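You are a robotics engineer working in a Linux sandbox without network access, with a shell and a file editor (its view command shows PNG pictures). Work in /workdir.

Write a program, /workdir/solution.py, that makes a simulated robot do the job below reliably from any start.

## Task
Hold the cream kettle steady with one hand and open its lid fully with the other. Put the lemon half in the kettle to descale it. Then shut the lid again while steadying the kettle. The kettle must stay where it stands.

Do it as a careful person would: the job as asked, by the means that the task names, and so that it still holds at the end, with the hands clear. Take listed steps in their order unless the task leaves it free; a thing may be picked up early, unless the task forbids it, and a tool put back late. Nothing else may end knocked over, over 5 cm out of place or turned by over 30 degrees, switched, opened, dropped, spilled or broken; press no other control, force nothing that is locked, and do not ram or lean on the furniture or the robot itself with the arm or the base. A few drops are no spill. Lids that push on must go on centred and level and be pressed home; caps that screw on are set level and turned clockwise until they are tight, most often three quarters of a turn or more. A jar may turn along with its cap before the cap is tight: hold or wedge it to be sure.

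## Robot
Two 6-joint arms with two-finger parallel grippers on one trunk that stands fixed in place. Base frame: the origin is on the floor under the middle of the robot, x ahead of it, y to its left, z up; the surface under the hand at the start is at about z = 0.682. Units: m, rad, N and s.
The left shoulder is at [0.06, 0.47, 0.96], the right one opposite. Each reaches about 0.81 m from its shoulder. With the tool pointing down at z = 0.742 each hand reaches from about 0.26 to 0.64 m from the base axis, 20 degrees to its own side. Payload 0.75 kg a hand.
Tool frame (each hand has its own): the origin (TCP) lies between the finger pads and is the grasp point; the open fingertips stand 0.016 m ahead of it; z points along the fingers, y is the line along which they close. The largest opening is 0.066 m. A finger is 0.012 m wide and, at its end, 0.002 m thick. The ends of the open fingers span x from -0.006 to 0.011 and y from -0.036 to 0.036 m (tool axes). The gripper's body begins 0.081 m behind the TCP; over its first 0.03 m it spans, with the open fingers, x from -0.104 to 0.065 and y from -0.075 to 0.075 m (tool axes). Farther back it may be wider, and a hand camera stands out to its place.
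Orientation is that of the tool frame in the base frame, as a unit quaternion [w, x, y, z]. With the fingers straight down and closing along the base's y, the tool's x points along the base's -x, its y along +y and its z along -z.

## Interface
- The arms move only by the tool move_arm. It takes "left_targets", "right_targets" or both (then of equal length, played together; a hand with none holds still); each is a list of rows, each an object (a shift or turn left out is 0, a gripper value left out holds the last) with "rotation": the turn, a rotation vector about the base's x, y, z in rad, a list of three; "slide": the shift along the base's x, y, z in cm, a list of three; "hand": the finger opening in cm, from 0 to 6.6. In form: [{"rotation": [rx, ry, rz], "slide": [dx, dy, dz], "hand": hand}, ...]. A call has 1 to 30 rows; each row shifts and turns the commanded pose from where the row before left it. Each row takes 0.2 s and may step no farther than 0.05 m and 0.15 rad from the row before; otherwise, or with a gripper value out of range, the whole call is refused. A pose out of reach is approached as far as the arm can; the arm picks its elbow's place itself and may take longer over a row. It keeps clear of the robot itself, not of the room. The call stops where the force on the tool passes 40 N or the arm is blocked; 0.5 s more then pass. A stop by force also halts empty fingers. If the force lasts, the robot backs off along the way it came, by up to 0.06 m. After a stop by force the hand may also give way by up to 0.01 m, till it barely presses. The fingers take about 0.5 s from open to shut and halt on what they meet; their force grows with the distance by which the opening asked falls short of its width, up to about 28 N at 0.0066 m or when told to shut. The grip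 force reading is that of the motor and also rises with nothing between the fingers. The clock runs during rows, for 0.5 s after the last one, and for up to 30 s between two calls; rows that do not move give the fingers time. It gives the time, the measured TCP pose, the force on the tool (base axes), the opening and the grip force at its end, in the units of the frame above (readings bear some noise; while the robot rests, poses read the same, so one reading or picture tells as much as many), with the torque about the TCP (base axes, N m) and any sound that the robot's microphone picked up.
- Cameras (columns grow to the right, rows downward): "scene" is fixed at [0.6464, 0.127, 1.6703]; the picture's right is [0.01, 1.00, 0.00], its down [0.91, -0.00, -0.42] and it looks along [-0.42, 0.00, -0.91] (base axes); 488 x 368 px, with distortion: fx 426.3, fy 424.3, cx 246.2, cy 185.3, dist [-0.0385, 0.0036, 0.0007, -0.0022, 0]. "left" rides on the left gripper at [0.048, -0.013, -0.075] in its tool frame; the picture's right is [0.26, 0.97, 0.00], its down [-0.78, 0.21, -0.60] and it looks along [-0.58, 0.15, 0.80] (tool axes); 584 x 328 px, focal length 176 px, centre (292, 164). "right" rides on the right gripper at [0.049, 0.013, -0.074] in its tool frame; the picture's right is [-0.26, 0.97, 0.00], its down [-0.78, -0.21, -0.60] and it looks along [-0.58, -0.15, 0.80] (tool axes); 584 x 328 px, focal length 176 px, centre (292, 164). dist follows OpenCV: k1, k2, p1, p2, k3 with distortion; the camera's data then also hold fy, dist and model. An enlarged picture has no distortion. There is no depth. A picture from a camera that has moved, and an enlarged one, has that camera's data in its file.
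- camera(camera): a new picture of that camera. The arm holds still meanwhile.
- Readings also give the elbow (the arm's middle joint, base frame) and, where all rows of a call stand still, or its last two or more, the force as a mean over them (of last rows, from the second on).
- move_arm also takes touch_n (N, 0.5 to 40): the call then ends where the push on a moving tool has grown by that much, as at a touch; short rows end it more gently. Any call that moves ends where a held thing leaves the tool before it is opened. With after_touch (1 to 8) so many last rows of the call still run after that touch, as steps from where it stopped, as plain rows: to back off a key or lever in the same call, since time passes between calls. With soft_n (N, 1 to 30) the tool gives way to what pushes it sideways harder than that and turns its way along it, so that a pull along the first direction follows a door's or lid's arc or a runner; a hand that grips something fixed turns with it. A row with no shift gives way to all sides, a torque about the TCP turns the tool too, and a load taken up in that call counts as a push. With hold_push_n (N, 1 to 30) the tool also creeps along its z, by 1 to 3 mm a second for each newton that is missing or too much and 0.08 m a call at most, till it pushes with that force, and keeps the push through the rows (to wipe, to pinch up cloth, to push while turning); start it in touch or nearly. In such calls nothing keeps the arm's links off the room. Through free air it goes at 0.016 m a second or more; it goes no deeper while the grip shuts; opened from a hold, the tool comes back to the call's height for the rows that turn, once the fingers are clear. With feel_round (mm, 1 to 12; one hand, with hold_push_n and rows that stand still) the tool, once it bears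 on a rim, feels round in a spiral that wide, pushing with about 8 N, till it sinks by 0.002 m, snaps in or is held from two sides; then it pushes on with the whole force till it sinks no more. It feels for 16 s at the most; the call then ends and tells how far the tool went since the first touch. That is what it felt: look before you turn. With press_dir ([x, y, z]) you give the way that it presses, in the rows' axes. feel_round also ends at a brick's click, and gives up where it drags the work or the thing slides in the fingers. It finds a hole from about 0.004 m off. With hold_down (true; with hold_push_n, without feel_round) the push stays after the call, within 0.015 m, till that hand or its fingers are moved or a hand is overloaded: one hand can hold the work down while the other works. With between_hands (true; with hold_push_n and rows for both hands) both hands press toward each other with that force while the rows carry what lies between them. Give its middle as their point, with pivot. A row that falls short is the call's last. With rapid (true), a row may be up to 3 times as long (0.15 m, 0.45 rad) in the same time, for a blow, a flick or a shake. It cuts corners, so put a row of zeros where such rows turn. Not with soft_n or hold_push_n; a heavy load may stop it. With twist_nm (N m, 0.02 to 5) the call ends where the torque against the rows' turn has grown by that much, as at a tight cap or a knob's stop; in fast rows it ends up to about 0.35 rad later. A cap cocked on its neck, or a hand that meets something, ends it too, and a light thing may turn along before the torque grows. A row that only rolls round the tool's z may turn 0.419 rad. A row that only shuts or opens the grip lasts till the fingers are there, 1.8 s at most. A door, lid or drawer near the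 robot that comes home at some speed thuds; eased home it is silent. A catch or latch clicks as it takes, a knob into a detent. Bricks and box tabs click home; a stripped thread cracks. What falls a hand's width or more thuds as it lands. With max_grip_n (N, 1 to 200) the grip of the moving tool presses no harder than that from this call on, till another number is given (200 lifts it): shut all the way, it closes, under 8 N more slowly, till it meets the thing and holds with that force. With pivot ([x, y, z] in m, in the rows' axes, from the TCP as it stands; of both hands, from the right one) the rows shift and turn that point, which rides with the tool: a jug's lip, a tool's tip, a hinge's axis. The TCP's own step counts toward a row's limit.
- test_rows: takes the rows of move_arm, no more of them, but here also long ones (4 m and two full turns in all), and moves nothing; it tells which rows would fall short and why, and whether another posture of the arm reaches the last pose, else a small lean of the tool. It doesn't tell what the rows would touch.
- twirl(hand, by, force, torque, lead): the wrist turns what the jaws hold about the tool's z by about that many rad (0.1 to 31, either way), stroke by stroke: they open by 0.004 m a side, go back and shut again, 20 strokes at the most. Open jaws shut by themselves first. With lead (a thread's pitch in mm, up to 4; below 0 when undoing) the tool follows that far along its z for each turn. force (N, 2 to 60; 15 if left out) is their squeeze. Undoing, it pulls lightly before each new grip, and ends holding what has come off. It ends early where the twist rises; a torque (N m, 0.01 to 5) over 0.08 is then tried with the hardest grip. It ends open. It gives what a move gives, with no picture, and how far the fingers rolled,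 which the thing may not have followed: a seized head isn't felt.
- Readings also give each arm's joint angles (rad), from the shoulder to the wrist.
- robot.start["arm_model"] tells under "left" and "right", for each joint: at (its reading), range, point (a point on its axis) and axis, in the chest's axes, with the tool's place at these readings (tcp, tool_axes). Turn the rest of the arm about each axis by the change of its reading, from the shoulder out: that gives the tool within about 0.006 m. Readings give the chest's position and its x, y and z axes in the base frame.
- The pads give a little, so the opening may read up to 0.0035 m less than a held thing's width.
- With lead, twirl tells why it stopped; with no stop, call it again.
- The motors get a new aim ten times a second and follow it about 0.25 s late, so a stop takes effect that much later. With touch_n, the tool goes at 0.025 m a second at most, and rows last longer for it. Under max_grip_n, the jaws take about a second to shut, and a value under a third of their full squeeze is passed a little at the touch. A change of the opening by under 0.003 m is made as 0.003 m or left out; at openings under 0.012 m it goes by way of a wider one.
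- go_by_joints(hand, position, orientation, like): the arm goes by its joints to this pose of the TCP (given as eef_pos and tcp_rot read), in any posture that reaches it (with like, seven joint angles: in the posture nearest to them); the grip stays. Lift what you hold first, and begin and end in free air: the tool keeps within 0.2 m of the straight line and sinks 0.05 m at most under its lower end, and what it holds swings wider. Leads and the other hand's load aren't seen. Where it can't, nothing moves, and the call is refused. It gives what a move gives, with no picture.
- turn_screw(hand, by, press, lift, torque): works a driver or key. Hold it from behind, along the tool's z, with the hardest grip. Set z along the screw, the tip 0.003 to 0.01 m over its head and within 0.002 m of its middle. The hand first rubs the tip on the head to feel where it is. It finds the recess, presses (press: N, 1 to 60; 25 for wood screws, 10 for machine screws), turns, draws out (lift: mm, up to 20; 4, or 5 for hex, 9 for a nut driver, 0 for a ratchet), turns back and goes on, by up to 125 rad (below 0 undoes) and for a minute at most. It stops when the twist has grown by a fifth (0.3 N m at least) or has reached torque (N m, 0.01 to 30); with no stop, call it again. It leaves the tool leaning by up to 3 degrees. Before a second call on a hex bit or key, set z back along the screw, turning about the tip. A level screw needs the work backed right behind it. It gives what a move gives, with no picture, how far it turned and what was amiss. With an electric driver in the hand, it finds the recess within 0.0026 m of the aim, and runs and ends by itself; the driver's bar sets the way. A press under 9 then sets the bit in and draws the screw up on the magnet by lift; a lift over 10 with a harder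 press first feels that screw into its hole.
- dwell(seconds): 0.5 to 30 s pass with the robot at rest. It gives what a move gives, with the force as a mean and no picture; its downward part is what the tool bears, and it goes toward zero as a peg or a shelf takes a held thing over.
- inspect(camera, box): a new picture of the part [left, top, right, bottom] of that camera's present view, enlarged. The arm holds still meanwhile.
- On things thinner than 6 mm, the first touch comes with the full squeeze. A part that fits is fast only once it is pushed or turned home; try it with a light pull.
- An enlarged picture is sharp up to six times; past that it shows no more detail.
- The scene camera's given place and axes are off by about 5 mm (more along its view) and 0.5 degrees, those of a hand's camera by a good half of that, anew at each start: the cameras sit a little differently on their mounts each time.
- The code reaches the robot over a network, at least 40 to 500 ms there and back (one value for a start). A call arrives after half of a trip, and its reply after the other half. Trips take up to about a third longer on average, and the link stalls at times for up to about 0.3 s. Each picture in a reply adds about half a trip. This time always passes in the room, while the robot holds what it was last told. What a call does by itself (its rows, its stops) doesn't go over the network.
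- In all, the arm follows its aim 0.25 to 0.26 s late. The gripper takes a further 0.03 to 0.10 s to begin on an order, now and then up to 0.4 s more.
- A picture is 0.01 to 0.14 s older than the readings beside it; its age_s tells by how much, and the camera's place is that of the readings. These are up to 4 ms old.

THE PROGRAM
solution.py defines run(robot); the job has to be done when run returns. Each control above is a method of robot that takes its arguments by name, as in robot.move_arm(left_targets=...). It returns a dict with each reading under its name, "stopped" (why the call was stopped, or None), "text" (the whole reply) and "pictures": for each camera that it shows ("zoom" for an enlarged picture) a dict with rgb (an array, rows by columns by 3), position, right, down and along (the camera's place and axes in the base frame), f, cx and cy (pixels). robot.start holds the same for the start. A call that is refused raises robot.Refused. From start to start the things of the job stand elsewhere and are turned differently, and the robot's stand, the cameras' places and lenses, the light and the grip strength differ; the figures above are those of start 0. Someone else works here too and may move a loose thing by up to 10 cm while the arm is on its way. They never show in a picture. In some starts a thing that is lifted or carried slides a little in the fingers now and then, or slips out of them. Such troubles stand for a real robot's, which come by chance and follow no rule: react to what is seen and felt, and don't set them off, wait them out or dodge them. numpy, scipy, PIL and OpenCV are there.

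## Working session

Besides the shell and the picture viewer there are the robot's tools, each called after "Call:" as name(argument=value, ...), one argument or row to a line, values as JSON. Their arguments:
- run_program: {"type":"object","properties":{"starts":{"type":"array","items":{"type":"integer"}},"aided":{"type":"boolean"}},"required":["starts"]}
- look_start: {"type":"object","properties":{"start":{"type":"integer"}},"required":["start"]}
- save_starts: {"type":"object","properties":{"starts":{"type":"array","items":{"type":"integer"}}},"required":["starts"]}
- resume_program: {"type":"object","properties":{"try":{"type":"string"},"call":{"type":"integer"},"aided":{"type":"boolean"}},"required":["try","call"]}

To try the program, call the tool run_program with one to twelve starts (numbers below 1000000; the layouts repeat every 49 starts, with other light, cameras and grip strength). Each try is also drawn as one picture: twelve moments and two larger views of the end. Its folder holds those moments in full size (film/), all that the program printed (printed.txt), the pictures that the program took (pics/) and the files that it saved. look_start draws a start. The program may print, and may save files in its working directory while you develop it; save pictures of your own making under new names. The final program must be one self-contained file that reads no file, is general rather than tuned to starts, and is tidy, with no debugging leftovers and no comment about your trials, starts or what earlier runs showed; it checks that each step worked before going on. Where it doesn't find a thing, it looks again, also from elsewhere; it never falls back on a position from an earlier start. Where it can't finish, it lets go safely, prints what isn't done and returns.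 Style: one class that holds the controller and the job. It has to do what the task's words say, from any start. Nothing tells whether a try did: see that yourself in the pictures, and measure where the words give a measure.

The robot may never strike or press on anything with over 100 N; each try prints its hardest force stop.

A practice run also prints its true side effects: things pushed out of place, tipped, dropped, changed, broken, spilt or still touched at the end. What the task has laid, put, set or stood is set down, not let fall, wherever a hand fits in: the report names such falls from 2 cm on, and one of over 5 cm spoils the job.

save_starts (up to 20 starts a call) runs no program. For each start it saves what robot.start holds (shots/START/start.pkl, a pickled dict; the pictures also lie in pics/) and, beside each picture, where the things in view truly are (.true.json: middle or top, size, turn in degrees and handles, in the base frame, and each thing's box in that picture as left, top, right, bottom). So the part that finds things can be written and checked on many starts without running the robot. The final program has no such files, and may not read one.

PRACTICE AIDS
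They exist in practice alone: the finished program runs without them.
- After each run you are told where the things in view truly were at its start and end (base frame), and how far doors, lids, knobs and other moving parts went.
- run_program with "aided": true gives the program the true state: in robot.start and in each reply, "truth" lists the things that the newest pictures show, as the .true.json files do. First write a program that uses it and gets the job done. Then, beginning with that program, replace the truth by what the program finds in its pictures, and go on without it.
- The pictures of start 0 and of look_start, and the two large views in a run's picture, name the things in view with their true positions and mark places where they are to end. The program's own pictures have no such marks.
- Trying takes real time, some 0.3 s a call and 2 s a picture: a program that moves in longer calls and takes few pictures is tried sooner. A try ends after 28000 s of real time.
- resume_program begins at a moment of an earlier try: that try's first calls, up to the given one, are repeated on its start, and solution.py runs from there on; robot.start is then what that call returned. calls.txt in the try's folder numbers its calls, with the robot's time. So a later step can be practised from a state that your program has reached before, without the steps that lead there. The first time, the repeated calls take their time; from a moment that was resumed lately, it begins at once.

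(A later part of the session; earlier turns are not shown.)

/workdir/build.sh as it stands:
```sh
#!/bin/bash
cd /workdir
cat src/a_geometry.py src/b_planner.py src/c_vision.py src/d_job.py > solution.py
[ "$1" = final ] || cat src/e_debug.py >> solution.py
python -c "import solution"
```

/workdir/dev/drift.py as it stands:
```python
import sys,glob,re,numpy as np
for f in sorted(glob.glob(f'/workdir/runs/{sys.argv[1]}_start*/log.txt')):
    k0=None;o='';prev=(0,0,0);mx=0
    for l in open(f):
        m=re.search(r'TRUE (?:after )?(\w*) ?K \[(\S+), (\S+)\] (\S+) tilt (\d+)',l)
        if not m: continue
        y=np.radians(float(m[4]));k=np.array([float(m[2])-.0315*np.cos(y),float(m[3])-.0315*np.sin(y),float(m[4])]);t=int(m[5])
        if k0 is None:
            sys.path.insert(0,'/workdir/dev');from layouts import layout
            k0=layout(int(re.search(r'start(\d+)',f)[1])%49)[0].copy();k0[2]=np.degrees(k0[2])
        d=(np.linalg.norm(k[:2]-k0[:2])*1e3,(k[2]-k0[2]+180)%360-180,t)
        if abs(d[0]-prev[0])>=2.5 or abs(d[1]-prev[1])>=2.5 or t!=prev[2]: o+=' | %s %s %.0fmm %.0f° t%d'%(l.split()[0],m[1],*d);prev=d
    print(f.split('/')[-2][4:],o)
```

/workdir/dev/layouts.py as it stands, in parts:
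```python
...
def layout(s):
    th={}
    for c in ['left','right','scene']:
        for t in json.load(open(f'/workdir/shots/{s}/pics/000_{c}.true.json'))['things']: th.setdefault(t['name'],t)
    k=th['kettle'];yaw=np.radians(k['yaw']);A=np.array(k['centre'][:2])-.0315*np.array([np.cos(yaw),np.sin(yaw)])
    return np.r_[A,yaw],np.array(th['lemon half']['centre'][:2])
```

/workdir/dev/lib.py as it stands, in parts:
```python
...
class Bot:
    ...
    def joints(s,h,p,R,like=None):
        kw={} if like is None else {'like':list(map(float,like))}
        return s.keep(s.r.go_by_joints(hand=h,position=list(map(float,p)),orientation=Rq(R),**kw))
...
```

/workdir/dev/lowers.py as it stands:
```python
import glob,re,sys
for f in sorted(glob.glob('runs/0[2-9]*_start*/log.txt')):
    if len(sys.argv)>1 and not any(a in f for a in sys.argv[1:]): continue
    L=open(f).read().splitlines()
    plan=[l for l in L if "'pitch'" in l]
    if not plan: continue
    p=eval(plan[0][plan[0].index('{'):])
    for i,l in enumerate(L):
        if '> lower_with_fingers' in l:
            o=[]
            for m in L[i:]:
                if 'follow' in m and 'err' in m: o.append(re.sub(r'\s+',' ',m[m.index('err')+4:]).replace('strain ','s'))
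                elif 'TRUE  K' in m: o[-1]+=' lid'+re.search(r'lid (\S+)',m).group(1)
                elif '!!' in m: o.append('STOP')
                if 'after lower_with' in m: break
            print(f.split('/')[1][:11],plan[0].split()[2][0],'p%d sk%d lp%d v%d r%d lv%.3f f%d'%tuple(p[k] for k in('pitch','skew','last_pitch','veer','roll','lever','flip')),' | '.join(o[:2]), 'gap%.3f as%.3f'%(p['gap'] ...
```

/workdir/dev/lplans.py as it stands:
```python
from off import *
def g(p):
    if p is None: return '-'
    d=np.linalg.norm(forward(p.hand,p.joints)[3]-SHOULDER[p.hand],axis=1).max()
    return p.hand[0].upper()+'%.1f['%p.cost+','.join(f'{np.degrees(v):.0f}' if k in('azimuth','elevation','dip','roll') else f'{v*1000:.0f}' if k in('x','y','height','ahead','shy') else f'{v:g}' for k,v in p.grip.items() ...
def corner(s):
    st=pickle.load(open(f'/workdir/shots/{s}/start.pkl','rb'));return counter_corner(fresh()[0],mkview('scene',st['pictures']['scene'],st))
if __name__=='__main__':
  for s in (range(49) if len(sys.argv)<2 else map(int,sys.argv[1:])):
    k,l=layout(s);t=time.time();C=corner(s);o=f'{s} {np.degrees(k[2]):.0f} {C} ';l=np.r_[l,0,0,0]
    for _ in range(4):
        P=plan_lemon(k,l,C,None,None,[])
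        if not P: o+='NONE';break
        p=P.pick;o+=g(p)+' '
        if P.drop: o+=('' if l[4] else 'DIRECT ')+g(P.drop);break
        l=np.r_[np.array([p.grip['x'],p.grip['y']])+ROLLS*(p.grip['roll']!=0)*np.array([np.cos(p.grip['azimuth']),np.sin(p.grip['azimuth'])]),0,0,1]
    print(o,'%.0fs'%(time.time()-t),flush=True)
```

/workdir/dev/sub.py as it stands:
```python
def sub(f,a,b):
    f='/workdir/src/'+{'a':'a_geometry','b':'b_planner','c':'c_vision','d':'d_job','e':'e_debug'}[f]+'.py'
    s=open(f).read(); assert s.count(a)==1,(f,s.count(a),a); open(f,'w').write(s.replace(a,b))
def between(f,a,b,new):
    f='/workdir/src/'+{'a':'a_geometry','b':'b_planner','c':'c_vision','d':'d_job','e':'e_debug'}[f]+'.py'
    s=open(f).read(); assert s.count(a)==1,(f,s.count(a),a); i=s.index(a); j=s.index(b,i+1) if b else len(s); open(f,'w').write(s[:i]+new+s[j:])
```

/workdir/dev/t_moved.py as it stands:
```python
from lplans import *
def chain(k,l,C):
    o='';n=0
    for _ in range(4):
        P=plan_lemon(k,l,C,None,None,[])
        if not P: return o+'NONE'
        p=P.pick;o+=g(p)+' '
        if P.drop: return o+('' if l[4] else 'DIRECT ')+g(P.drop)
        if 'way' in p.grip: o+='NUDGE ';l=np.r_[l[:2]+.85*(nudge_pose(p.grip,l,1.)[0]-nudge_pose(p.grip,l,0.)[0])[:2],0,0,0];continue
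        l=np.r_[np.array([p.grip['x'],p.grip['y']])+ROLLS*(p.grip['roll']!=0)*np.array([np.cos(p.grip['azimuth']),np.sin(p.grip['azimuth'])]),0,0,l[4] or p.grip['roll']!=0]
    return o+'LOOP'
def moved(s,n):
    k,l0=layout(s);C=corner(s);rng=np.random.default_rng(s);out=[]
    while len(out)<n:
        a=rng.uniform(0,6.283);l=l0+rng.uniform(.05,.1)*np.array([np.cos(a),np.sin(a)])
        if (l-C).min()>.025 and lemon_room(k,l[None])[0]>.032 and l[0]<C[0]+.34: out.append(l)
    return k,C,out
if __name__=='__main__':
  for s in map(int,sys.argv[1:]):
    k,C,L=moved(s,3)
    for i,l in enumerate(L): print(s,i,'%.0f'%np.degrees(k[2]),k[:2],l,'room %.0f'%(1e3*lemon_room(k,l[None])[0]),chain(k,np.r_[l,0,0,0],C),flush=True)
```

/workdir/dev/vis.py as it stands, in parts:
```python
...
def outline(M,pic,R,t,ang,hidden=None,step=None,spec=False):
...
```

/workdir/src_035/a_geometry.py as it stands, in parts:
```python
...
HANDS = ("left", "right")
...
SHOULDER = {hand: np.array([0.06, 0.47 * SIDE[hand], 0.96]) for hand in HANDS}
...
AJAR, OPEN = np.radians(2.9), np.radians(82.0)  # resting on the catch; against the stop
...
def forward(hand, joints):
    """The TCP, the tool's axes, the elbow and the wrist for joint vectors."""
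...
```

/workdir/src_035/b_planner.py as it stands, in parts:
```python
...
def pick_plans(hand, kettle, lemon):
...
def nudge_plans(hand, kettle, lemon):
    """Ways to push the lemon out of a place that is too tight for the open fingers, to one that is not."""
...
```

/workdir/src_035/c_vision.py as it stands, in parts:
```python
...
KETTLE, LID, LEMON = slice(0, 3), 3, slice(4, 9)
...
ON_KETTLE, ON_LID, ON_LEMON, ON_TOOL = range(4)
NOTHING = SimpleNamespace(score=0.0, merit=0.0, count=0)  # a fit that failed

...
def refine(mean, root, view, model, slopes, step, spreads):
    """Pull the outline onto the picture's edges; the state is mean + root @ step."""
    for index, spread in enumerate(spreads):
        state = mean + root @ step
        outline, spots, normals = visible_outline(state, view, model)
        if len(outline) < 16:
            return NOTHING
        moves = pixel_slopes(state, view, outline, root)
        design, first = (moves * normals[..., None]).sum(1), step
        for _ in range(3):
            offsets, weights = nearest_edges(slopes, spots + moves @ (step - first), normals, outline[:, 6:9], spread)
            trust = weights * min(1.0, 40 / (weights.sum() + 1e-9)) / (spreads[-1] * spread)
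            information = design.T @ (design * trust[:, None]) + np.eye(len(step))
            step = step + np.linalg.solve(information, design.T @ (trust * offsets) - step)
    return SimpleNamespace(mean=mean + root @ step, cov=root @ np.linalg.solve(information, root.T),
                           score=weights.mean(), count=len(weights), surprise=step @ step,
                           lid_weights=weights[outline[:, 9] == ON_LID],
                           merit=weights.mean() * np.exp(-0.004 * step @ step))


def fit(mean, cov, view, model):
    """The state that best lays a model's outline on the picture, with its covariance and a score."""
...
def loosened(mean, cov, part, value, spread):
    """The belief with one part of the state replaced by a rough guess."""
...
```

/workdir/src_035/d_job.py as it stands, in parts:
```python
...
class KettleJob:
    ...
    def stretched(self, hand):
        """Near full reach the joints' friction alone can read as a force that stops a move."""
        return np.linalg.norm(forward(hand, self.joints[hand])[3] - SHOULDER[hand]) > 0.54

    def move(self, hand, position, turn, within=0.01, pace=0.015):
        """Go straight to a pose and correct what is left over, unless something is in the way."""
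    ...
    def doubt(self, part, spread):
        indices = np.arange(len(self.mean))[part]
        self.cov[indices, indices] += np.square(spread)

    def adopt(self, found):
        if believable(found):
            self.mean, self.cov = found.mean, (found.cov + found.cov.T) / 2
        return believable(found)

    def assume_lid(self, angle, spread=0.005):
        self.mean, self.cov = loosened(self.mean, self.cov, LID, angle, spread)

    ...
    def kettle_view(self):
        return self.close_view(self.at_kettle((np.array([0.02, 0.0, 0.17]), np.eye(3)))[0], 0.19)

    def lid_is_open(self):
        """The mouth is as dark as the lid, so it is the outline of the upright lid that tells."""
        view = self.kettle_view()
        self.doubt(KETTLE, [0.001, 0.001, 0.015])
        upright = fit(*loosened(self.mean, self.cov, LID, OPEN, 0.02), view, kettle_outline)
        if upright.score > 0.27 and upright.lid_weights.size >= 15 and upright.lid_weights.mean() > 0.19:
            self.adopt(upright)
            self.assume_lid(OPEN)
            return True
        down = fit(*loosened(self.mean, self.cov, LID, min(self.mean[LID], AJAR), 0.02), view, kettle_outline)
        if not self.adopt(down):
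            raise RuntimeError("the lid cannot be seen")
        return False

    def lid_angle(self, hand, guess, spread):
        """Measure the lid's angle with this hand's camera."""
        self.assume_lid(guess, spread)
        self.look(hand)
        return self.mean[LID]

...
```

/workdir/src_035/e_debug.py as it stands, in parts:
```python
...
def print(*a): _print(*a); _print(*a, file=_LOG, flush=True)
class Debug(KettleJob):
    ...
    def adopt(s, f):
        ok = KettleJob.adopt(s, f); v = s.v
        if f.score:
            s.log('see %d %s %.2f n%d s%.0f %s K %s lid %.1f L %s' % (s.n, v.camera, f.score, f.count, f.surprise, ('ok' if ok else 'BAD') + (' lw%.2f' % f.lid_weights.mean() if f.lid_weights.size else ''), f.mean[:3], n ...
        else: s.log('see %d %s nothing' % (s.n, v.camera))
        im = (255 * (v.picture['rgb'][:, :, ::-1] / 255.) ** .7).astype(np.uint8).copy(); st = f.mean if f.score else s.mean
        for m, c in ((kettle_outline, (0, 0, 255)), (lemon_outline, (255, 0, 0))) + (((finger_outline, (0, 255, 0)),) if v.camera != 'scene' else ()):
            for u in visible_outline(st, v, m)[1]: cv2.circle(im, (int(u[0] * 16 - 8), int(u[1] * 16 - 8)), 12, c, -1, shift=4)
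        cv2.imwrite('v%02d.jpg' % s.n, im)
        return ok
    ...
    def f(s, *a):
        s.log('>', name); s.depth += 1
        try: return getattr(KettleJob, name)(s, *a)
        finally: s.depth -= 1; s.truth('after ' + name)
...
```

```bash
cd /workdir; cat > /tmp/e.py <<'EOF'
from sub import *
between('d','    def lid_is_open(self):','    def lid_angle','''    def lid_is_open(self):
        """The mouth is as dark as the lid, so a lid that is down has to match far better than an upright one."""
        view = self.kettle_view()
        self.doubt(KETTLE, [0.001, 0.001, 0.015])
        upright, down = (fit(*loosened(self.mean, self.cov, LID, angle, 0.02), view, kettle_outline)
                         for angle in (OPEN, min(self.mean[LID], AJAR)))
        is_open = upright.lid_score > max(0.17, 0.46 * down.lid_score)
        if not self.adopt(upright if is_open else down):
            raise RuntimeError("the lid cannot be seen")
        if is_open:
            self.assume_lid(OPEN)
        return is_open

''')
sub('c','''    return SimpleNamespace(mean=mean + root @ step, cov=root @ np.linalg.solve(information, root.T),
                           score=weights.mean(), count=len(weights), surprise=step @ step,
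                           lid_weights=weights[outline[:, 9] == ON_LID],
''','''    on_lid = outline[:, 9] == ON_LID
    return SimpleNamespace(mean=mean + root @ step, cov=root @ np.linalg.solve(information, root.T),
                           score=weights.mean(), count=len(weights), surprise=step @ step,
                           lid_score=weights[on_lid].sum() / max(on_lid.sum(), 20),
''')
sub('c','NOTHING = SimpleNamespace(score=0.0, merit=0.0, count=0)','NOTHING = SimpleNamespace(score=0.0, lid_score=0.0, merit=0.0, count=0)')
sub('e',"(' lw%.2f' % f.lid_weights.mean() if f.lid_weights.size else '')","(' lw%.2f' % f.lid_score if f.lid_score else '')")
sub('d','''        """Near full reach the joints' friction alone can read as a force that stops a move."""
        return np.linalg.norm(forward(hand, self.joints[hand])[3] - SHOULDER[hand]) > 0.54''','''        """Near full reach the joints' friction makes up most of the force reading that stops a move."""
        return np.linalg.norm(forward(hand, self.joints[hand])[3] - SHOULDER[hand]) > 0.5''')
EOF
cd dev; PYTHONPATH=. python /tmp/e.py; cd ..; ./build.sh; cd dev; python - <<'EOF'
from t_moved import *
k,l=layout(22);C=corner(22);print(k,C)
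for l in ([.588,.009],[.58,0.],[.57,0.],[.56,0.],[.6,-.05],[.62,-.1],[.63,-.15]):
    l=np.r_[l,0,0,0]
    print(l[:2],'%.3f'%np.linalg.norm(l[:2]-SHOULDER['right'][:2]),[ (h,len(P),g(P[0]) if P else '') for h in HANDS for P in [pick_plans(h,k,l)]],[len(nudge_plans(h,k,l)) for h in HANDS],chain(k,l,C))
EOF
```

```text
[ 0.435  0.163 -2.688] [ 0.286 -0.196]
[0.588 0.009] 0.713 [('left', 0, ''), ('right', 0, '')] [0, 0] NONE
[0.58 0.  ] 0.701 [('left', 0, ''), ('right', 0, '')] [0, 0] NONE
[0.57 0.  ] 0.694 [('left', 0, ''), ('right', 0, '')] [0, 0] NONE
[0.56 0.  ] 0.686 [('left', 0, ''), ('right', 0, '')] [0, 29] R24.9[240,44,-1,0.045]555 NUDGE R21.7[210,1,44,0,180,422,-11]551 L1.2[140,65,1]527 L0.8[230,57,1,0,8,3,0]492
[ 0.6  -0.05] 0.684 [('left', 0, ''), ('right', 2, 'R19.4[210,50,-1]562')] [0, 10] R24.4[200,44,-1,-0.045]554 NUDGE R22.1[195,1,44,0,180,425,-18]551 L1.2[140,65,1]527 L0.8[230,57,1,0,8,3,0]492
[ 0.62 -0.1 ] 0.671 [('left', 0, ''), ('right', 6, 'R14.8[190,44,-1]551')] [0, 6] R21.4[195,-1,44,0,180,425,-18]546 L1.2[140,65,1]527 L0.8[230,57,1,0,8,3,0]492
[ 0.63 -0.15] 0.654 [('left', 0, ''), ('right', 2, 'R9.6[180,44,-1]543')] [0, 6] R18.2[180,1,44,0,180,426,-26]545 L1.2[140,65,1]527 L0.8[230,57,1,0,8,3,0]492
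```

Call:
run_program(
  starts=[53,54,58,61,66,76,77,79,80,82,95,96],
  aided=true,
)

```text
start 53: the program ran to its end; ended at 338 s after 237 calls; force stops 0; side effects: none; picture: runs/036_start53/film.png
truly, at the start (base frame, m): kettle middle [0.434, 0.16, 0.78], turned -53.0 degrees; kettle lid middle [0.417, 0.183, 0.881], turned to -0.0 degrees (shut 0.0, open 82.0); lemon half middle [0.419, -0.055, 0.695], turned 27.0 degrees; lid middle [0.52, 0.365, 0.777], turned -81.0 degrees; kettle switch middle [0.371, 0.083, 0.704], turned to -0.0 degrees (shut 0.0, open 14.0); apricot jam jar middle [0.52, 0.365, 0.731], turned -81.0 degrees; lid middle [0.63, 0.41, 0.777], turned -75.0 degrees; strawberry jam jar middle [0.63, 0.41, 0.731], turned -75.0 degrees; slice of bread middle [0.449, 0.56, 0.694]; toaster browning dial middle [0.573, 0.59, 0.751], turned to 90.0 degrees (shut 0.0, open 180.0)
truly, at the end (base frame, m): kettle middle [0.434, 0.16, 0.78], turned -54.0 degrees; kettle lid middle [0.418, 0.183, 0.881], turned to -0.0 degrees (shut 0.0, open 82.0); lid middle [0.52, 0.365, 0.777], turned -81.0 degrees; apricot jam jar middle [0.52, 0.365, 0.731], turned -81.0 degrees; slice of bread middle [0.449, 0.56, 0.694]
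truly, parts that move: kettle lid turns from 0 (shut) to 82 (open) degrees: -0 at the start, -0 to 82 on the way, -0 at the end; kettle switch turns from 0 (shut) to 14 (open) degrees: -0 at the start, -0 to -0 on the way, 0 at the end; toaster browning dial turns from 0 (shut) to 180 (open) degrees: 90 at the start, 90 to 90 on the way, 90 at the end; igniter button slides from 0 (shut) to 4 (open) mm: -0 at the start, -0 to -0 on the way, -0 at the end; left ring knob turns from 0 (shut) to 160 (open) degrees: 0 at the start, 0 to 0 on the way, 0 at the end; match box lid turns from 0 (shut) to 88 (open) degrees: -0 at the start, -0 to -0 on the way, -0 at the end
Setback with the lemon: the right hand lost its hold
Done.
real 1097 s, robot 338 s

start 54: the program ran to its end; ended at 327 s after 209 calls; force stops 0; side effects: none; picture: runs/036_start54/film.png
truly, at the start (base frame, m): kettle middle [0.476, 0.042, 0.78], turned 84.0 degrees; kettle lid middle [0.473, 0.014, 0.881], turned to -0.0 degrees (shut 0.0, open 82.0); lemon half middle [0.551, -0.177, 0.695], turned -69.0 degrees; lid middle [0.57, 0.315, 0.777], turned -81.0 degrees
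truly, at the end (base frame, m): kettle middle [0.477, 0.042, 0.78], turned 83.0 degrees; kettle lid middle [0.473, 0.014, 0.881], turned to -0.0 degrees (shut 0.0, open 82.0); lid middle [0.57, 0.315, 0.777], turned -81.0 degrees
truly, parts that move: kettle lid turns from 0 (shut) to 82 (open) degrees: -0 at the start, -0 to 82 on the way, -0 at the end; toaster browning dial turns from 0 (shut) to 180 (open) degrees: 90 at the start, 90 to 90 on the way, 90 at the end; kettle switch turns from 0 (shut) to 14 (open) degrees: -0 at the start, -0 to -0 on the way, 0 at the end; toaster lever slides from 0 (shut) to 60 (open) mm: -0 at the start, -0 to -0 on the way, -0 at the end; igniter button slides from 0 (shut) to 4 (open) mm: -0 at the start, -0 to -0 on the way, -0 at the end; match box lid turns from 0 (shut) to 88 (open) degrees: -0 at the start, -0 to -0 on the way, -0 at the end
Done.
real 1076 s, robot 327 s

start 58: the program ran to its end; ended at 311 s after 202 calls; force stops 0; side effects: none; picture: runs/036_start58/film.png
truly, at the start (base frame, m): kettle middle [0.555, 0.128, 0.78], turned -77.0 degrees; kettle lid middle [0.549, 0.156, 0.881], turned to -0.0 degrees (shut 0.0, open 82.0); lemon half middle [0.445, -0.123, 0.695], turned -40.0 degrees; lid middle [0.52, 0.315, 0.777], turned -81.0 degrees; kettle switch middle [0.467, 0.083, 0.704], turned to -0.0 degrees (shut 0.0, open 14.0); apricot jam jar middle [0.52, 0.315, 0.731], turned -81.0 degrees
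truly, at the end (base frame, m): kettle middle [0.558, 0.129, 0.78], turned -78.0 degrees; kettle lid middle [0.553, 0.156, 0.881], turned to -0.0 degrees (shut 0.0, open 82.0); lid middle [0.52, 0.315, 0.777], turned -81.0 degrees
truly, parts that move: kettle lid turns from 0 (shut) to 82 (open) degrees: -0 at the start, -0 to 82 on the way, -0 at the end; kettle switch turns from 0 (shut) to 14 (open) degrees: -0 at the start, -0 to -0 on the way, 0 at the end; toaster browning dial turns from 0 (shut) to 180 (open) degrees: 90 at the start, 90 to 90 on the way, 90 at the end; toaster lever slides from 0 (shut) to 60 (open) mm: -0 at the start, -0 to -0 on the way, -0 at the end; match box lid turns from 0 (shut) to 88 (open) degrees: -0 at the start, -0 to -0 on the way, -0 at the end; igniter button slides from 0 (shut) to 4 (open) mm: -0 at the start, -0 to -0 on the way, -0 at the end; left ring knob turns from 0 (shut) to 160 (open) degrees: 0 at the start, 0 to 0 on the way, 0 at the end
Done.
real 947 s, robot 310 s

start 61: the program ran to its end; ended at 344 s after 238 calls; force stops 0; side effects: none; picture: runs/036_start61/film.png
truly, at the start (base frame, m): kettle middle [0.507, 0.018, 0.78], turned 178.0 degrees; kettle lid middle [0.535, 0.017, 0.881], turned to -0.0 degrees (shut 0.0, open 82.0); lemon half middle [0.533, -0.156, 0.695], turned 130.0 degrees; lid middle [0.52, 0.215, 0.777], turned -81.0 degrees; kettle switch middle [0.486, 0.115, 0.704], turned to -0.0 degrees (shut 0.0, open 14.0); apricot jam jar middle [0.52, 0.215, 0.731], turned -81.0 degrees
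truly, at the end (base frame, m): kettle middle [0.507, 0.017, 0.78], turned 178.0 degrees; kettle lid middle [0.535, 0.015, 0.881], turned to -0.0 degrees (shut 0.0, open 82.0); bread tray middle [0.45, 0.48, 0.704], turned -90.0 degrees; slice of bread middle [0.449, 0.41, 0.694]; toaster browning dial middle [0.573, 0.44, 0.751], turned to 90.0 degrees (shut 0.0, open 180.0); slice of bread middle [0.449, 0.55, 0.694]
truly, parts that move: kettle lid turns from 0 (shut) to 82 (open) degrees: -0 at the start, -0 to 82 on the way, -0 at the end; kettle switch turns from 0 (shut) to 14 (open) degrees: -0 at the start, -0 to -0 on the way, 0 at the end; toaster browning dial turns from 0 (shut) to 180 (open) degrees: 90 at the start, 90 to 90 on the way, 90 at the end; toaster lever slides from 0 (shut) to 60 (open) mm: -0 at the start, -0 to -0 on the way, -0 at the end; igniter button slides from 0 (shut) to 4 (open) mm: -0 at the start, -0 to -0 on the way, -0 at the end; match box lid turns from 0 (shut) to 88 (open) degrees: -0 at the start, -0 to -0 on the way, -0 at the end
Setback with the lemon: the right hand lost its hold
Done.
real 1008 s, robot 344 s

start 66: the program ran to its end; ended at 261 s after 203 calls; force stops 0; side effects: none; picture: runs/036_start66/film.png
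truly, at the start (base frame, m): kettle middle [0.462, 0.099, 0.78], turned -29.0 degrees; kettle lid middle [0.438, 0.113, 0.881], turned to -0.0 degrees (shut 0.0, open 82.0); lemon half middle [0.454, -0.133, 0.695], turned -140.0 degrees; kettle switch middle [0.437, 0.003, 0.704], turned to -0.0 degrees (shut 0.0, open 14.0)
truly, at the end (base frame, m): kettle middle [0.462, 0.099, 0.78], turned -29.0 degrees; kettle lid middle [0.438, 0.113, 0.881], turned to -0.0 degrees (shut 0.0, open 82.0); lid middle [0.57, 0.315, 0.777], turned -81.0 degrees
truly, parts that move: kettle lid turns from 0 (shut) to 82 (open) degrees: -0 at the start, -0 to 82 on the way, -0 at the end; kettle switch turns from 0 (shut) to 14 (open) degrees: -0 at the start, -0 to -0 on the way, 0 at the end; toaster browning dial turns from 0 (shut) to 180 (open) degrees: 90 at the start, 90 to 90 on the way, 90 at the end; match box lid turns from 0 (shut) to 88 (open) degrees: -0 at the start, -0 to -0 on the way, -0 at the end
Done.
real 836 s, robot 261 s

start 76: the program ran to its end; ended at 283 s after 205 calls; force stops 0; side effects: none; picture: runs/036_start76/film.png
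truly, at the start (base frame, m): kettle middle [0.485, 0.163, 0.78], turned -48.0 degrees; kettle lid middle [0.467, 0.184, 0.881], turned to -0.0 degrees (shut 0.0, open 82.0); lemon half middle [0.438, -0.142, 0.695], turned -100.0 degrees; lid middle [0.52, 0.365, 0.777], turned -81.0 degrees; kettle switch middle [0.429, 0.08, 0.704], turned to -0.0 degrees (shut 0.0, open 14.0); apricot jam jar middle [0.52, 0.365, 0.731], turned -81.0 degrees; lid middle [0.63, 0.41, 0.777], turned -75.0 degrees
truly, at the end (base frame, m): kettle middle [0.485, 0.163, 0.78], turned -49.0 degrees; kettle lid middle [0.467, 0.184, 0.881], turned to -0.0 degrees (shut 0.0, open 82.0); lid middle [0.52, 0.365, 0.777], turned -81.0 degrees; apricot jam jar middle [0.52, 0.365, 0.731], turned -81.0 degrees; slice of bread middle [0.449, 0.56, 0.694]
truly, parts that move: kettle lid turns from 0 (shut) to 82 (open) degrees: -0 at the start, -0 to 82 on the way, -0 at the end; kettle switch turns from 0 (shut) to 14 (open) degrees: -0 at the start, -0 to -0 on the way, 0 at the end; toaster browning dial turns from 0 (shut) to 180 (open) degrees: 90 at the start, 90 to 90 on the way, 90 at the end; toaster lever slides from 0 (shut) to 60 (open) mm: -0 at the start, -0 to -0 on the way, -0 at the end
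Done.
real 887 s, robot 283 s

start 77: the program ran to its end; ended at 315 s after 211 calls; force stops 0; side effects: none; picture: runs/036_start77/film.png
truly, at the start (base frame, m): kettle middle [0.429, 0.047, 0.78], turned -44.0 degrees; kettle lid middle [0.409, 0.067, 0.881], turned to -0.0 degrees (shut 0.0, open 82.0); lemon half middle [0.472, -0.25, 0.695], turned -162.0 degrees; lid middle [0.52, 0.265, 0.777], turned -81.0 degrees; kettle switch middle [0.38, -0.039, 0.704], turned to -0.0 degrees (shut 0.0, open 14.0); apricot jam jar middle [0.52, 0.265, 0.731], turned -81.0 degrees
truly, at the end (base frame, m): kettle middle [0.429, 0.048, 0.78], turned -43.0 degrees; kettle lid middle [0.409, 0.067, 0.881], turned to -0.0 degrees (shut 0.0, open 82.0); lid middle [0.52, 0.265, 0.777], turned -81.0 degrees; slice of bread middle [0.449, 0.46, 0.694]; bread tray middle [0.45, 0.53, 0.704], turned -90.0 degrees; toaster browning dial middle [0.573, 0.49, 0.751], turned to 90.0 degrees (shut 0.0, open 180.0)
truly, parts that move: kettle lid turns from 0 (shut) to 82 (open) degrees: -0 at the start, -0 to 82 on the way, -0 at the end; kettle switch turns from 0 (shut) to 14 (open) degrees: -0 at the start, -0 to -0 on the way, 0 at the end; toaster browning dial turns from 0 (shut) to 180 (open) degrees: 90 at the start, 90 to 90 on the way, 90 at the end; toaster lever slides from 0 (shut) to 60 (open) mm: -0 at the start, -0 to -0 on the way, -0 at the end; igniter button slides from 0 (shut) to 4 (open) mm: -0 at the start, -0 to -0 on the way, -0 at the end
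Done.
real 1014 s, robot 314 s

start 79: the program ran to its end; ended at 224 s after 181 calls; force stops 0; side effects: none; picture: runs/036_start79/film.png
truly, at the start (base frame, m): kettle middle [0.35, 0.117, 0.78], turned 97.0 degrees; kettle lid middle [0.353, 0.089, 0.881], turned to -0.0 degrees (shut 0.0, open 82.0); lemon half middle [0.341, -0.104, 0.695], turned -149.0 degrees; lid middle [0.52, 0.315, 0.777], turned -81.0 degrees; apricot jam jar middle [0.52, 0.315, 0.731], turned -81.0 degrees; kettle switch middle [0.443, 0.153, 0.704], turned to -0.0 degrees (shut 0.0, open 14.0)
truly, at the end (base frame, m): kettle middle [0.35, 0.117, 0.78], turned 97.0 degrees; kettle lid middle [0.353, 0.089, 0.881], turned to -0.0 degrees (shut 0.0, open 82.0); lid middle [0.52, 0.315, 0.777], turned -81.0 degrees; slice of bread middle [0.449, 0.51, 0.694]
truly, parts that move: kettle lid turns from 0 (shut) to 82 (open) degrees: -0 at the start, -0 to 81.9 on the way, -0 at the end; kettle switch turns from 0 (shut) to 14 (open) degrees: -0 at the start, -0 to -0 on the way, 0 at the end; toaster browning dial turns from 0 (shut) to 180 (open) degrees: 90 at the start, 90 to 90 on the way, 90 at the end; toaster lever slides from 0 (shut) to 60 (open) mm: -0 at the start, -0 to -0 on the way, -0 at the end
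Done.
real 820 s, robot 224 s

start 80: the program ran to its end; ended at 251 s after 200 calls; force stops 0; side effects: none; picture: runs/036_start80/film.png
truly, at the start (base frame, m): kettle middle [0.447, 0.096, 0.78], turned -67.0 degrees; kettle lid middle [0.437, 0.122, 0.881], turned to -0.0 degrees (shut 0.0, open 82.0); lemon half middle [0.389, -0.102, 0.695], turned -115.0 degrees; kettle switch middle [0.368, 0.036, 0.704], turned to -0.0 degrees (shut 0.0, open 14.0); lid middle [0.52, 0.315, 0.777], turned -81.0 degrees
truly, at the end (base frame, m): kettle middle [0.448, 0.096, 0.78], turned -68.0 degrees; kettle lid middle [0.438, 0.122, 0.881], turned to -0.0 degrees (shut 0.0, open 82.0); lid middle [0.52, 0.315, 0.777], turned -81.0 degrees; slice of bread middle [0.449, 0.51, 0.694]
truly, parts that move: kettle lid turns from 0 (shut) to 82 (open) degrees: -0 at the start, -0 to 81.9 on the way, -0 at the end; kettle switch turns from 0 (shut) to 14 (open) degrees: -0 at the start, -0 to -0 on the way, 0 at the end; toaster browning dial turns from 0 (shut) to 180 (open) degrees: 90 at the start, 90 to 90 on the way, 90 at the end; toaster lever slides from 0 (shut) to 60 (open) mm: -0 at the start, -0 to -0 on the way, -0 at the end; match box lid turns from 0 (shut) to 88 (open) degrees: -0 at the start, -0 to -0 on the way, -0 at the end
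Done.
real 881 s, robot 251 s

start 82: the program ran to its end; ended at 323 s after 207 calls; force stops 0; side effects: none; picture: runs/036_start82/film.png
truly, at the start (base frame, m): kettle middle [0.485, -0.004, 0.78], turned -2.0 degrees; kettle lid middle [0.457, -0.003, 0.881], turned to -0.0 degrees (shut 0.0, open 82.0); lemon half middle [0.304, -0.171, 0.695], turned 172.0 degrees; lid middle [0.52, 0.265, 0.777], turned -81.0 degrees
truly, at the end (base frame, m): kettle middle [0.485, -0.005, 0.78], turned -1.0 degrees; kettle lid middle [0.457, -0.004, 0.881], turned to -0.0 degrees (shut 0.0, open 82.0); lid middle [0.52, 0.265, 0.777], turned -81.0 degrees; slice of bread middle [0.449, 0.46, 0.694]; bread tray middle [0.45, 0.53, 0.704], turned -90.0 degrees; toaster browning dial middle [0.573, 0.49, 0.751], turned to 90.0 degrees (shut 0.0, open 180.0)
truly, parts that move: kettle lid turns from 0 (shut) to 82 (open) degrees: -0 at the start, -0 to 82 on the way, -0 at the end; toaster browning dial turns from 0 (shut) to 180 (open) degrees: 90 at the start, 90 to 90 on the way, 90 at the end; kettle switch turns from 0 (shut) to 14 (open) degrees: -0 at the start, -0 to -0 on the way, 0 at the end; match box lid turns from 0 (shut) to 88 (open) degrees: -0 at the start, -0 to -0 on the way, -0 at the end; toaster lever slides from 0 (shut) to 60 (open) mm: -0 at the start, -0 to -0 on the way, -0 at the end
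Done.
real 1011 s, robot 323 s

start 95: the program ran to its end; ended at 246 s after 184 calls; force stops 0; side effects: none; picture: runs/036_start95/film.png
truly, at the start (base frame, m): kettle middle [0.38, 0.042, 0.78], turned 25.0 degrees; kettle lid middle [0.355, 0.031, 0.881], turned to -0.0 degrees (shut 0.0, open 82.0); lemon half middle [0.531, -0.148, 0.695], turned 46.0 degrees; lid middle [0.52, 0.265, 0.777], turned -81.0 degrees; kettle switch middle [0.444, -0.034, 0.704], turned to -0.0 degrees (shut 0.0, open 14.0); apricot jam jar middle [0.52, 0.265, 0.731], turned -81.0 degrees
truly, at the end (base frame, m): kettle middle [0.38, 0.043, 0.78], turned 25.0 degrees; kettle lid middle [0.354, 0.031, 0.881], turned to -0.0 degrees (shut 0.0, open 82.0); lemon half middle [0.342, 0.01, 0.709], turned -90.0 degrees; lid middle [0.52, 0.265, 0.777], turned -81.0 degrees; slice of bread middle [0.449, 0.46, 0.694]; bread tray middle [0.45, 0.53, 0.704], turned -90.0 degrees; toaster browning dial middle [0.573, 0.49, 0.751], turned to 90.0 degrees (shut 0.0, open 180.0)
truly, parts that move: kettle lid turns from 0 (shut) to 82 (open) degrees: -0 at the start, -0 to 82 on the way, -0 at the end; kettle switch turns from 0 (shut) to 14 (open) degrees: -0 at the start, -0 to -0 on the way, 0 at the end; toaster browning dial turns from 0 (shut) to 180 (open) degrees: 90 at the start, 90 to 90 on the way, 90 at the end; toaster lever slides from 0 (shut) to 60 (open) mm: -0 at the start, -0 to -0 on the way, -0 at the end; igniter button slides from 0 (shut) to 4 (open) mm: -0 at the start, -0 to -0 on the way, -0 at the end; left ring knob turns from 0 (shut) to 160 (open) degrees: 0 at the start, 0 to 0 on the way, 0 at the end; match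 box lid turns from 0 (shut) to 88 (open) degrees: -0 at the start, -0 to -0 on the way, -0 at the end
Done.
real 909 s, robot 246 s

start 96: the program ran to its end; ended at 312 s after 231 calls; force stops 0; side effects: none; picture: runs/036_start96/film.png
truly, at the start (base frame, m): kettle middle [0.473, 0.112, 0.78], turned -39.0 degrees; kettle lid middle [0.452, 0.13, 0.881], turned to -0.0 degrees (shut 0.0, open 82.0); lemon half middle [0.46, -0.076, 0.695], turned -158.0 degrees; kettle switch middle [0.431, 0.022, 0.704], turned to -0.0 degrees (shut 0.0, open 14.0); lid middle [0.52, 0.315, 0.777], turned -81.0 degrees
truly, at the end (base frame, m): kettle middle [0.474, 0.112, 0.78], turned -39.0 degrees; kettle lid middle [0.452, 0.13, 0.881], turned to -0.0 degrees (shut 0.0, open 82.0); lid middle [0.52, 0.315, 0.777], turned -81.0 degrees; slice of bread middle [0.449, 0.51, 0.694]
truly, parts that move: kettle lid turns from 0 (shut) to 82 (open) degrees: -0 at the start, -0 to 82 on the way, -0 at the end; kettle switch turns from 0 (shut) to 14 (open) degrees: -0 at the start, -0 to -0 on the way, 0 at the end; igniter button slides from 0 (shut) to 4 (open) mm: -0 at the start, -0 to -0 on the way, -0 at the end; match box lid turns from 0 (shut) to 88 (open) degrees: -0 at the start, -0 to -0 on the way, -0 at the end; toaster browning dial turns from 0 (shut) to 180 (open) degrees: 90 at the start, 90 to 90 on the way, 90 at the end; toaster lever slides from 0 (shut) to 60 (open) mm: -0 at the start, -0 to -0 on the way, -0 at the end
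Setback with the lemon: the right hand lost its hold
Done.
real 1013 s, robot 312 s
```

```bash
cd /workdir; cp -r src src_036; python dev/drift.py 035 036 | cut -c1-200; python dev/lowers.py 036 | cut -c1-200; grep -h "heard" runs/03[56]_start*/log.txt | sed 's/.*\[\(.*heard[^]]*\)\].*/\1/' | sort | uniq -c; for d in runs/036_start*; do grep "after drop_lemon" $d/log.txt | tail -1 | cut -c1-140; done
```

```text
start0 
start12  | 54 free_catch 4mm 0° t0 | 124 free_catch 10mm -1° t0 | 218 recover 12mm -1° t0
start21  | 50 free_catch 3mm -1° t0
start22 
start24  | 70  3mm -1° t0
start40 
start41  | 48 free_catch 1mm 1° t1 | 51  2mm 1° t0
start42  | 62  2mm 1° t1 | 71 open_lid 0mm 0° t0
start45 
start47 
start48  | 46 free_catch 3mm 0° t0
start7  | 52  3mm -1° t0 | 65  1mm 0° t1 | 79 open_lid 4mm 0° t0
     24 'heard: click'
  249  TRUE after drop_lemon K [0.434, 0.16] -54.0 tilt 0 lid 81.8 L [0.402, 0.199, 0.709] tilt 180
  244  TRUE after drop_lemon K [0.477, 0.042] 84.0 tilt 0 lid 81.8 L [0.466, -0.011, 0.709] tilt 180
  216  TRUE after drop_lemon K [0.557, 0.128] -78.0 tilt 0 lid 81.8 L [0.545, 0.173, 0.709] tilt 180
  261  TRUE after drop_lemon K [0.507, 0.016] 178.0 tilt 0 lid 81.8 L [0.568, 0.039, 0.709] tilt 180
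  180  TRUE after drop_lemon K [0.462, 0.099] -29.0 tilt 0 lid 81.8 L [0.447, 0.113, 0.709] tilt 179
  195  TRUE after drop_lemon K [0.485, 0.162] -49.0 tilt 0 lid 81.8 L [0.458, 0.194, 0.709] tilt 180
  225  TRUE after drop_lemon K [0.429, 0.047] -44.0 tilt 0 lid 81.8 L [0.412, 0.074, 0.709] tilt 180
  161  TRUE after drop_lemon K [0.351, 0.117] 97.0 tilt 0 lid 81.9 L [0.356, 0.085, 0.709] tilt 180
  179  TRUE after drop_lemon K [0.448, 0.096] -68.0 tilt 0 lid 81.8 L [0.428, 0.13, 0.711] tilt 146
  224  TRUE after drop_lemon K [0.485, -0.005] -2.0 tilt 0 lid 81.8 L [0.453, -0.01, 0.709] tilt 180
  180  TRUE after drop_lemon K [0.38, 0.043] 25.0 tilt 0 lid 81.8 L [0.343, 0.013, 0.709] tilt 166
  225  TRUE after drop_lemon K [0.474, 0.112] -39.0 tilt 0 lid 81.8 L [0.434, 0.125, 0.709] tilt 180Traceback (most recent call last):
  File "/workdir/dev/lowers.py", line 16, in <module>
    print(f.split('/')[1][:11],plan[0].split()[2][0],'p%d sk%d lp%d v%d r%d lv%.3f f%d'%tuple(p[k] for k in('pitch','skew','last_pitch','veer','roll','lever','flip')),' | '.join(o[:2]), 'gap%.3f as%.3f'%(p['gap'],p['aside']))
                                                                                                                                                                                                                     ~^^^^^^^^^
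KeyError: 'aside'
```

```bash
cd /workdir; python dev/drift.py 036 | cut -c1-200; sed -i "s/ 'gap%.3f as%.3f'%(p\['gap'\],p\['aside'\])/ 'gap%.3f'%p['gap']/" dev/lowers.py; python dev/lowers.py 036 | cut -c1-220; grep -c BAD runs/036_start*/log.txt | tr '\n' ' '; grep -h "!!" runs/036_start*/log.txt | grep -v click | cut -c1-120
```

```text
start53 
start54 
start58  | 85  3mm -1° t0 | 87  7mm -1° t4 | 91  3mm -1° t0
start61 
start66 
start76 
start77 
start79  | 68  1mm 0° t1 | 101  1mm 0° t0
start80 
start82 
start95 
start96 
036_start53 l p38 sk24 lp54 v15 r30 lv0.055 f1 [0.3 0.3 1. ] F14 s[-0. -0. -0.1] lid45.4 | [ 0. 0.8 -1.2] F5 s[-0.2 -0.2 -0.3] lid7.4 gap0.042
036_start54 r p38 sk0 lp42 v-15 r-30 lv0.055 f-1 [-2.8 -0.8 -2.1] F7 s[-0.2 0.8 -2.5] lid44.8 | [ 0.8 -0.6 -1.5] F6 s[-0.9 0.7 -1.2] lid9.6 gap0.058
036_start58 l p46 sk12 lp54 v15 r30 lv0.055 f-1 [ 3.6 -3.3 3.2] F19 s[-3.4 2.3 -1.5] lid67.0 | [-0.7 0.7 -0.1] F6 s[ 0.1 -1.5 -1.2] lid10.8 gap0.042
036_start66 l p38 sk12 lp42 v0 r0 lv0.055 f1 [-1.4 -0.7 -1.1] F17 s[ 0.1 -0.2 0. ] lid39.2 | [-1.3 0.1 -0.1] F4 s[ 0.6 -0.1 -0.6] lid5.1 gap0.050
036_start76 l p38 sk24 lp54 v15 r30 lv0.055 f1 [ 0.3 0.4 -0. ] F18 s[-0.2 0. 0. ] lid46.4 | [-0.6 -0.5 -3.1] F7 s[-0.1 0.1 -0.1] lid7.1 gap0.042
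036_start77 l p38 sk-24 lp54 v-15 r-30 lv0.055 f-1 [ 0.6 0.3 -1.3] F19 s[-0.3 -0.2 1.2] lid46.6 | [-0.9 0.1 -0.9] F6 s[ 0.9 -0.1 0.9] lid8.7 gap0.042
036_start79 r p46 sk-12 lp42 v-15 r-30 lv0.055 f1 [-0.5 -0.1 0.9] F14 s[0. 0. 0.] lid50.6 | [-1.1 0.6 -1.2] F5 s[ 0.1 0.1 -0.2] lid13.0 gap0.050
036_start80 l p38 sk-12 lp42 v0 r0 lv0.055 f-1 [-0. 0.6 6.3] F17 s[-0.1 -0. -0.3] lid71.0 | [-1.4 1.1 -2. ] F7 s[0.7 0.1 0.8] lid8.3 gap0.050
036_start82 l p38 sk0 lp30 v-15 r-30 lv0.055 f-1 [-1.1 -0.3 -0.6] F22 s[0. 0. 0.] lid45.5 | [-1.6 -0. 0.2] F23 s[ 0.3 -0.6 -0.9] lid8.8 gap0.058
036_start95 r p38 sk0 lp54 v15 r30 lv0.055 f-1 [-0.1 1.6 0.9] F19 s[-0.5 -0.6 -0.9] lid50.7 | [-0.9 0.5 0.2] F5 s[ 0.3 -0.7 -0.1] lid11.3 gap0.050
036_start96 l p38 sk-24 lp54 v-15 r-30 lv0.055 f-1 [ 0.3 0.3 -1. ] F21 s[-0.3 -0.3 1. ] lid45.3 | [ 0.7 0.3 -0.5] F8 s[-0.8 -0.3 -0.9] lid9.2 gap0.042
runs/036_start53/log.txt:2 runs/036_start54/log.txt:1 runs/036_start58/log.txt:2 runs/036_start61/log.txt:2 runs/036_start66/log.txt:2 runs/036_start76/log.txt:1 runs/036_start77/log.txt:2 runs/036_start79/log.txt:1 runs/036_start80/log.txt:1 runs/036_start82/log.txt:0 runs/036_start95/log.txt:1 runs/036_start96/log.txt:1   142   !! stopped in row 25 (right hand): the held thing left the tool; the commanded [] {'left': 3, 'right': 0}
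  194   !! stopped in row 4 (right hand): the held thing left the tool; the commanded  [] {'left': 1, 'right': 6}
  130   !! stopped in row 9 (right hand): the held thing left the tool; the commanded  [] {'left': 2, 'right': 5}
```

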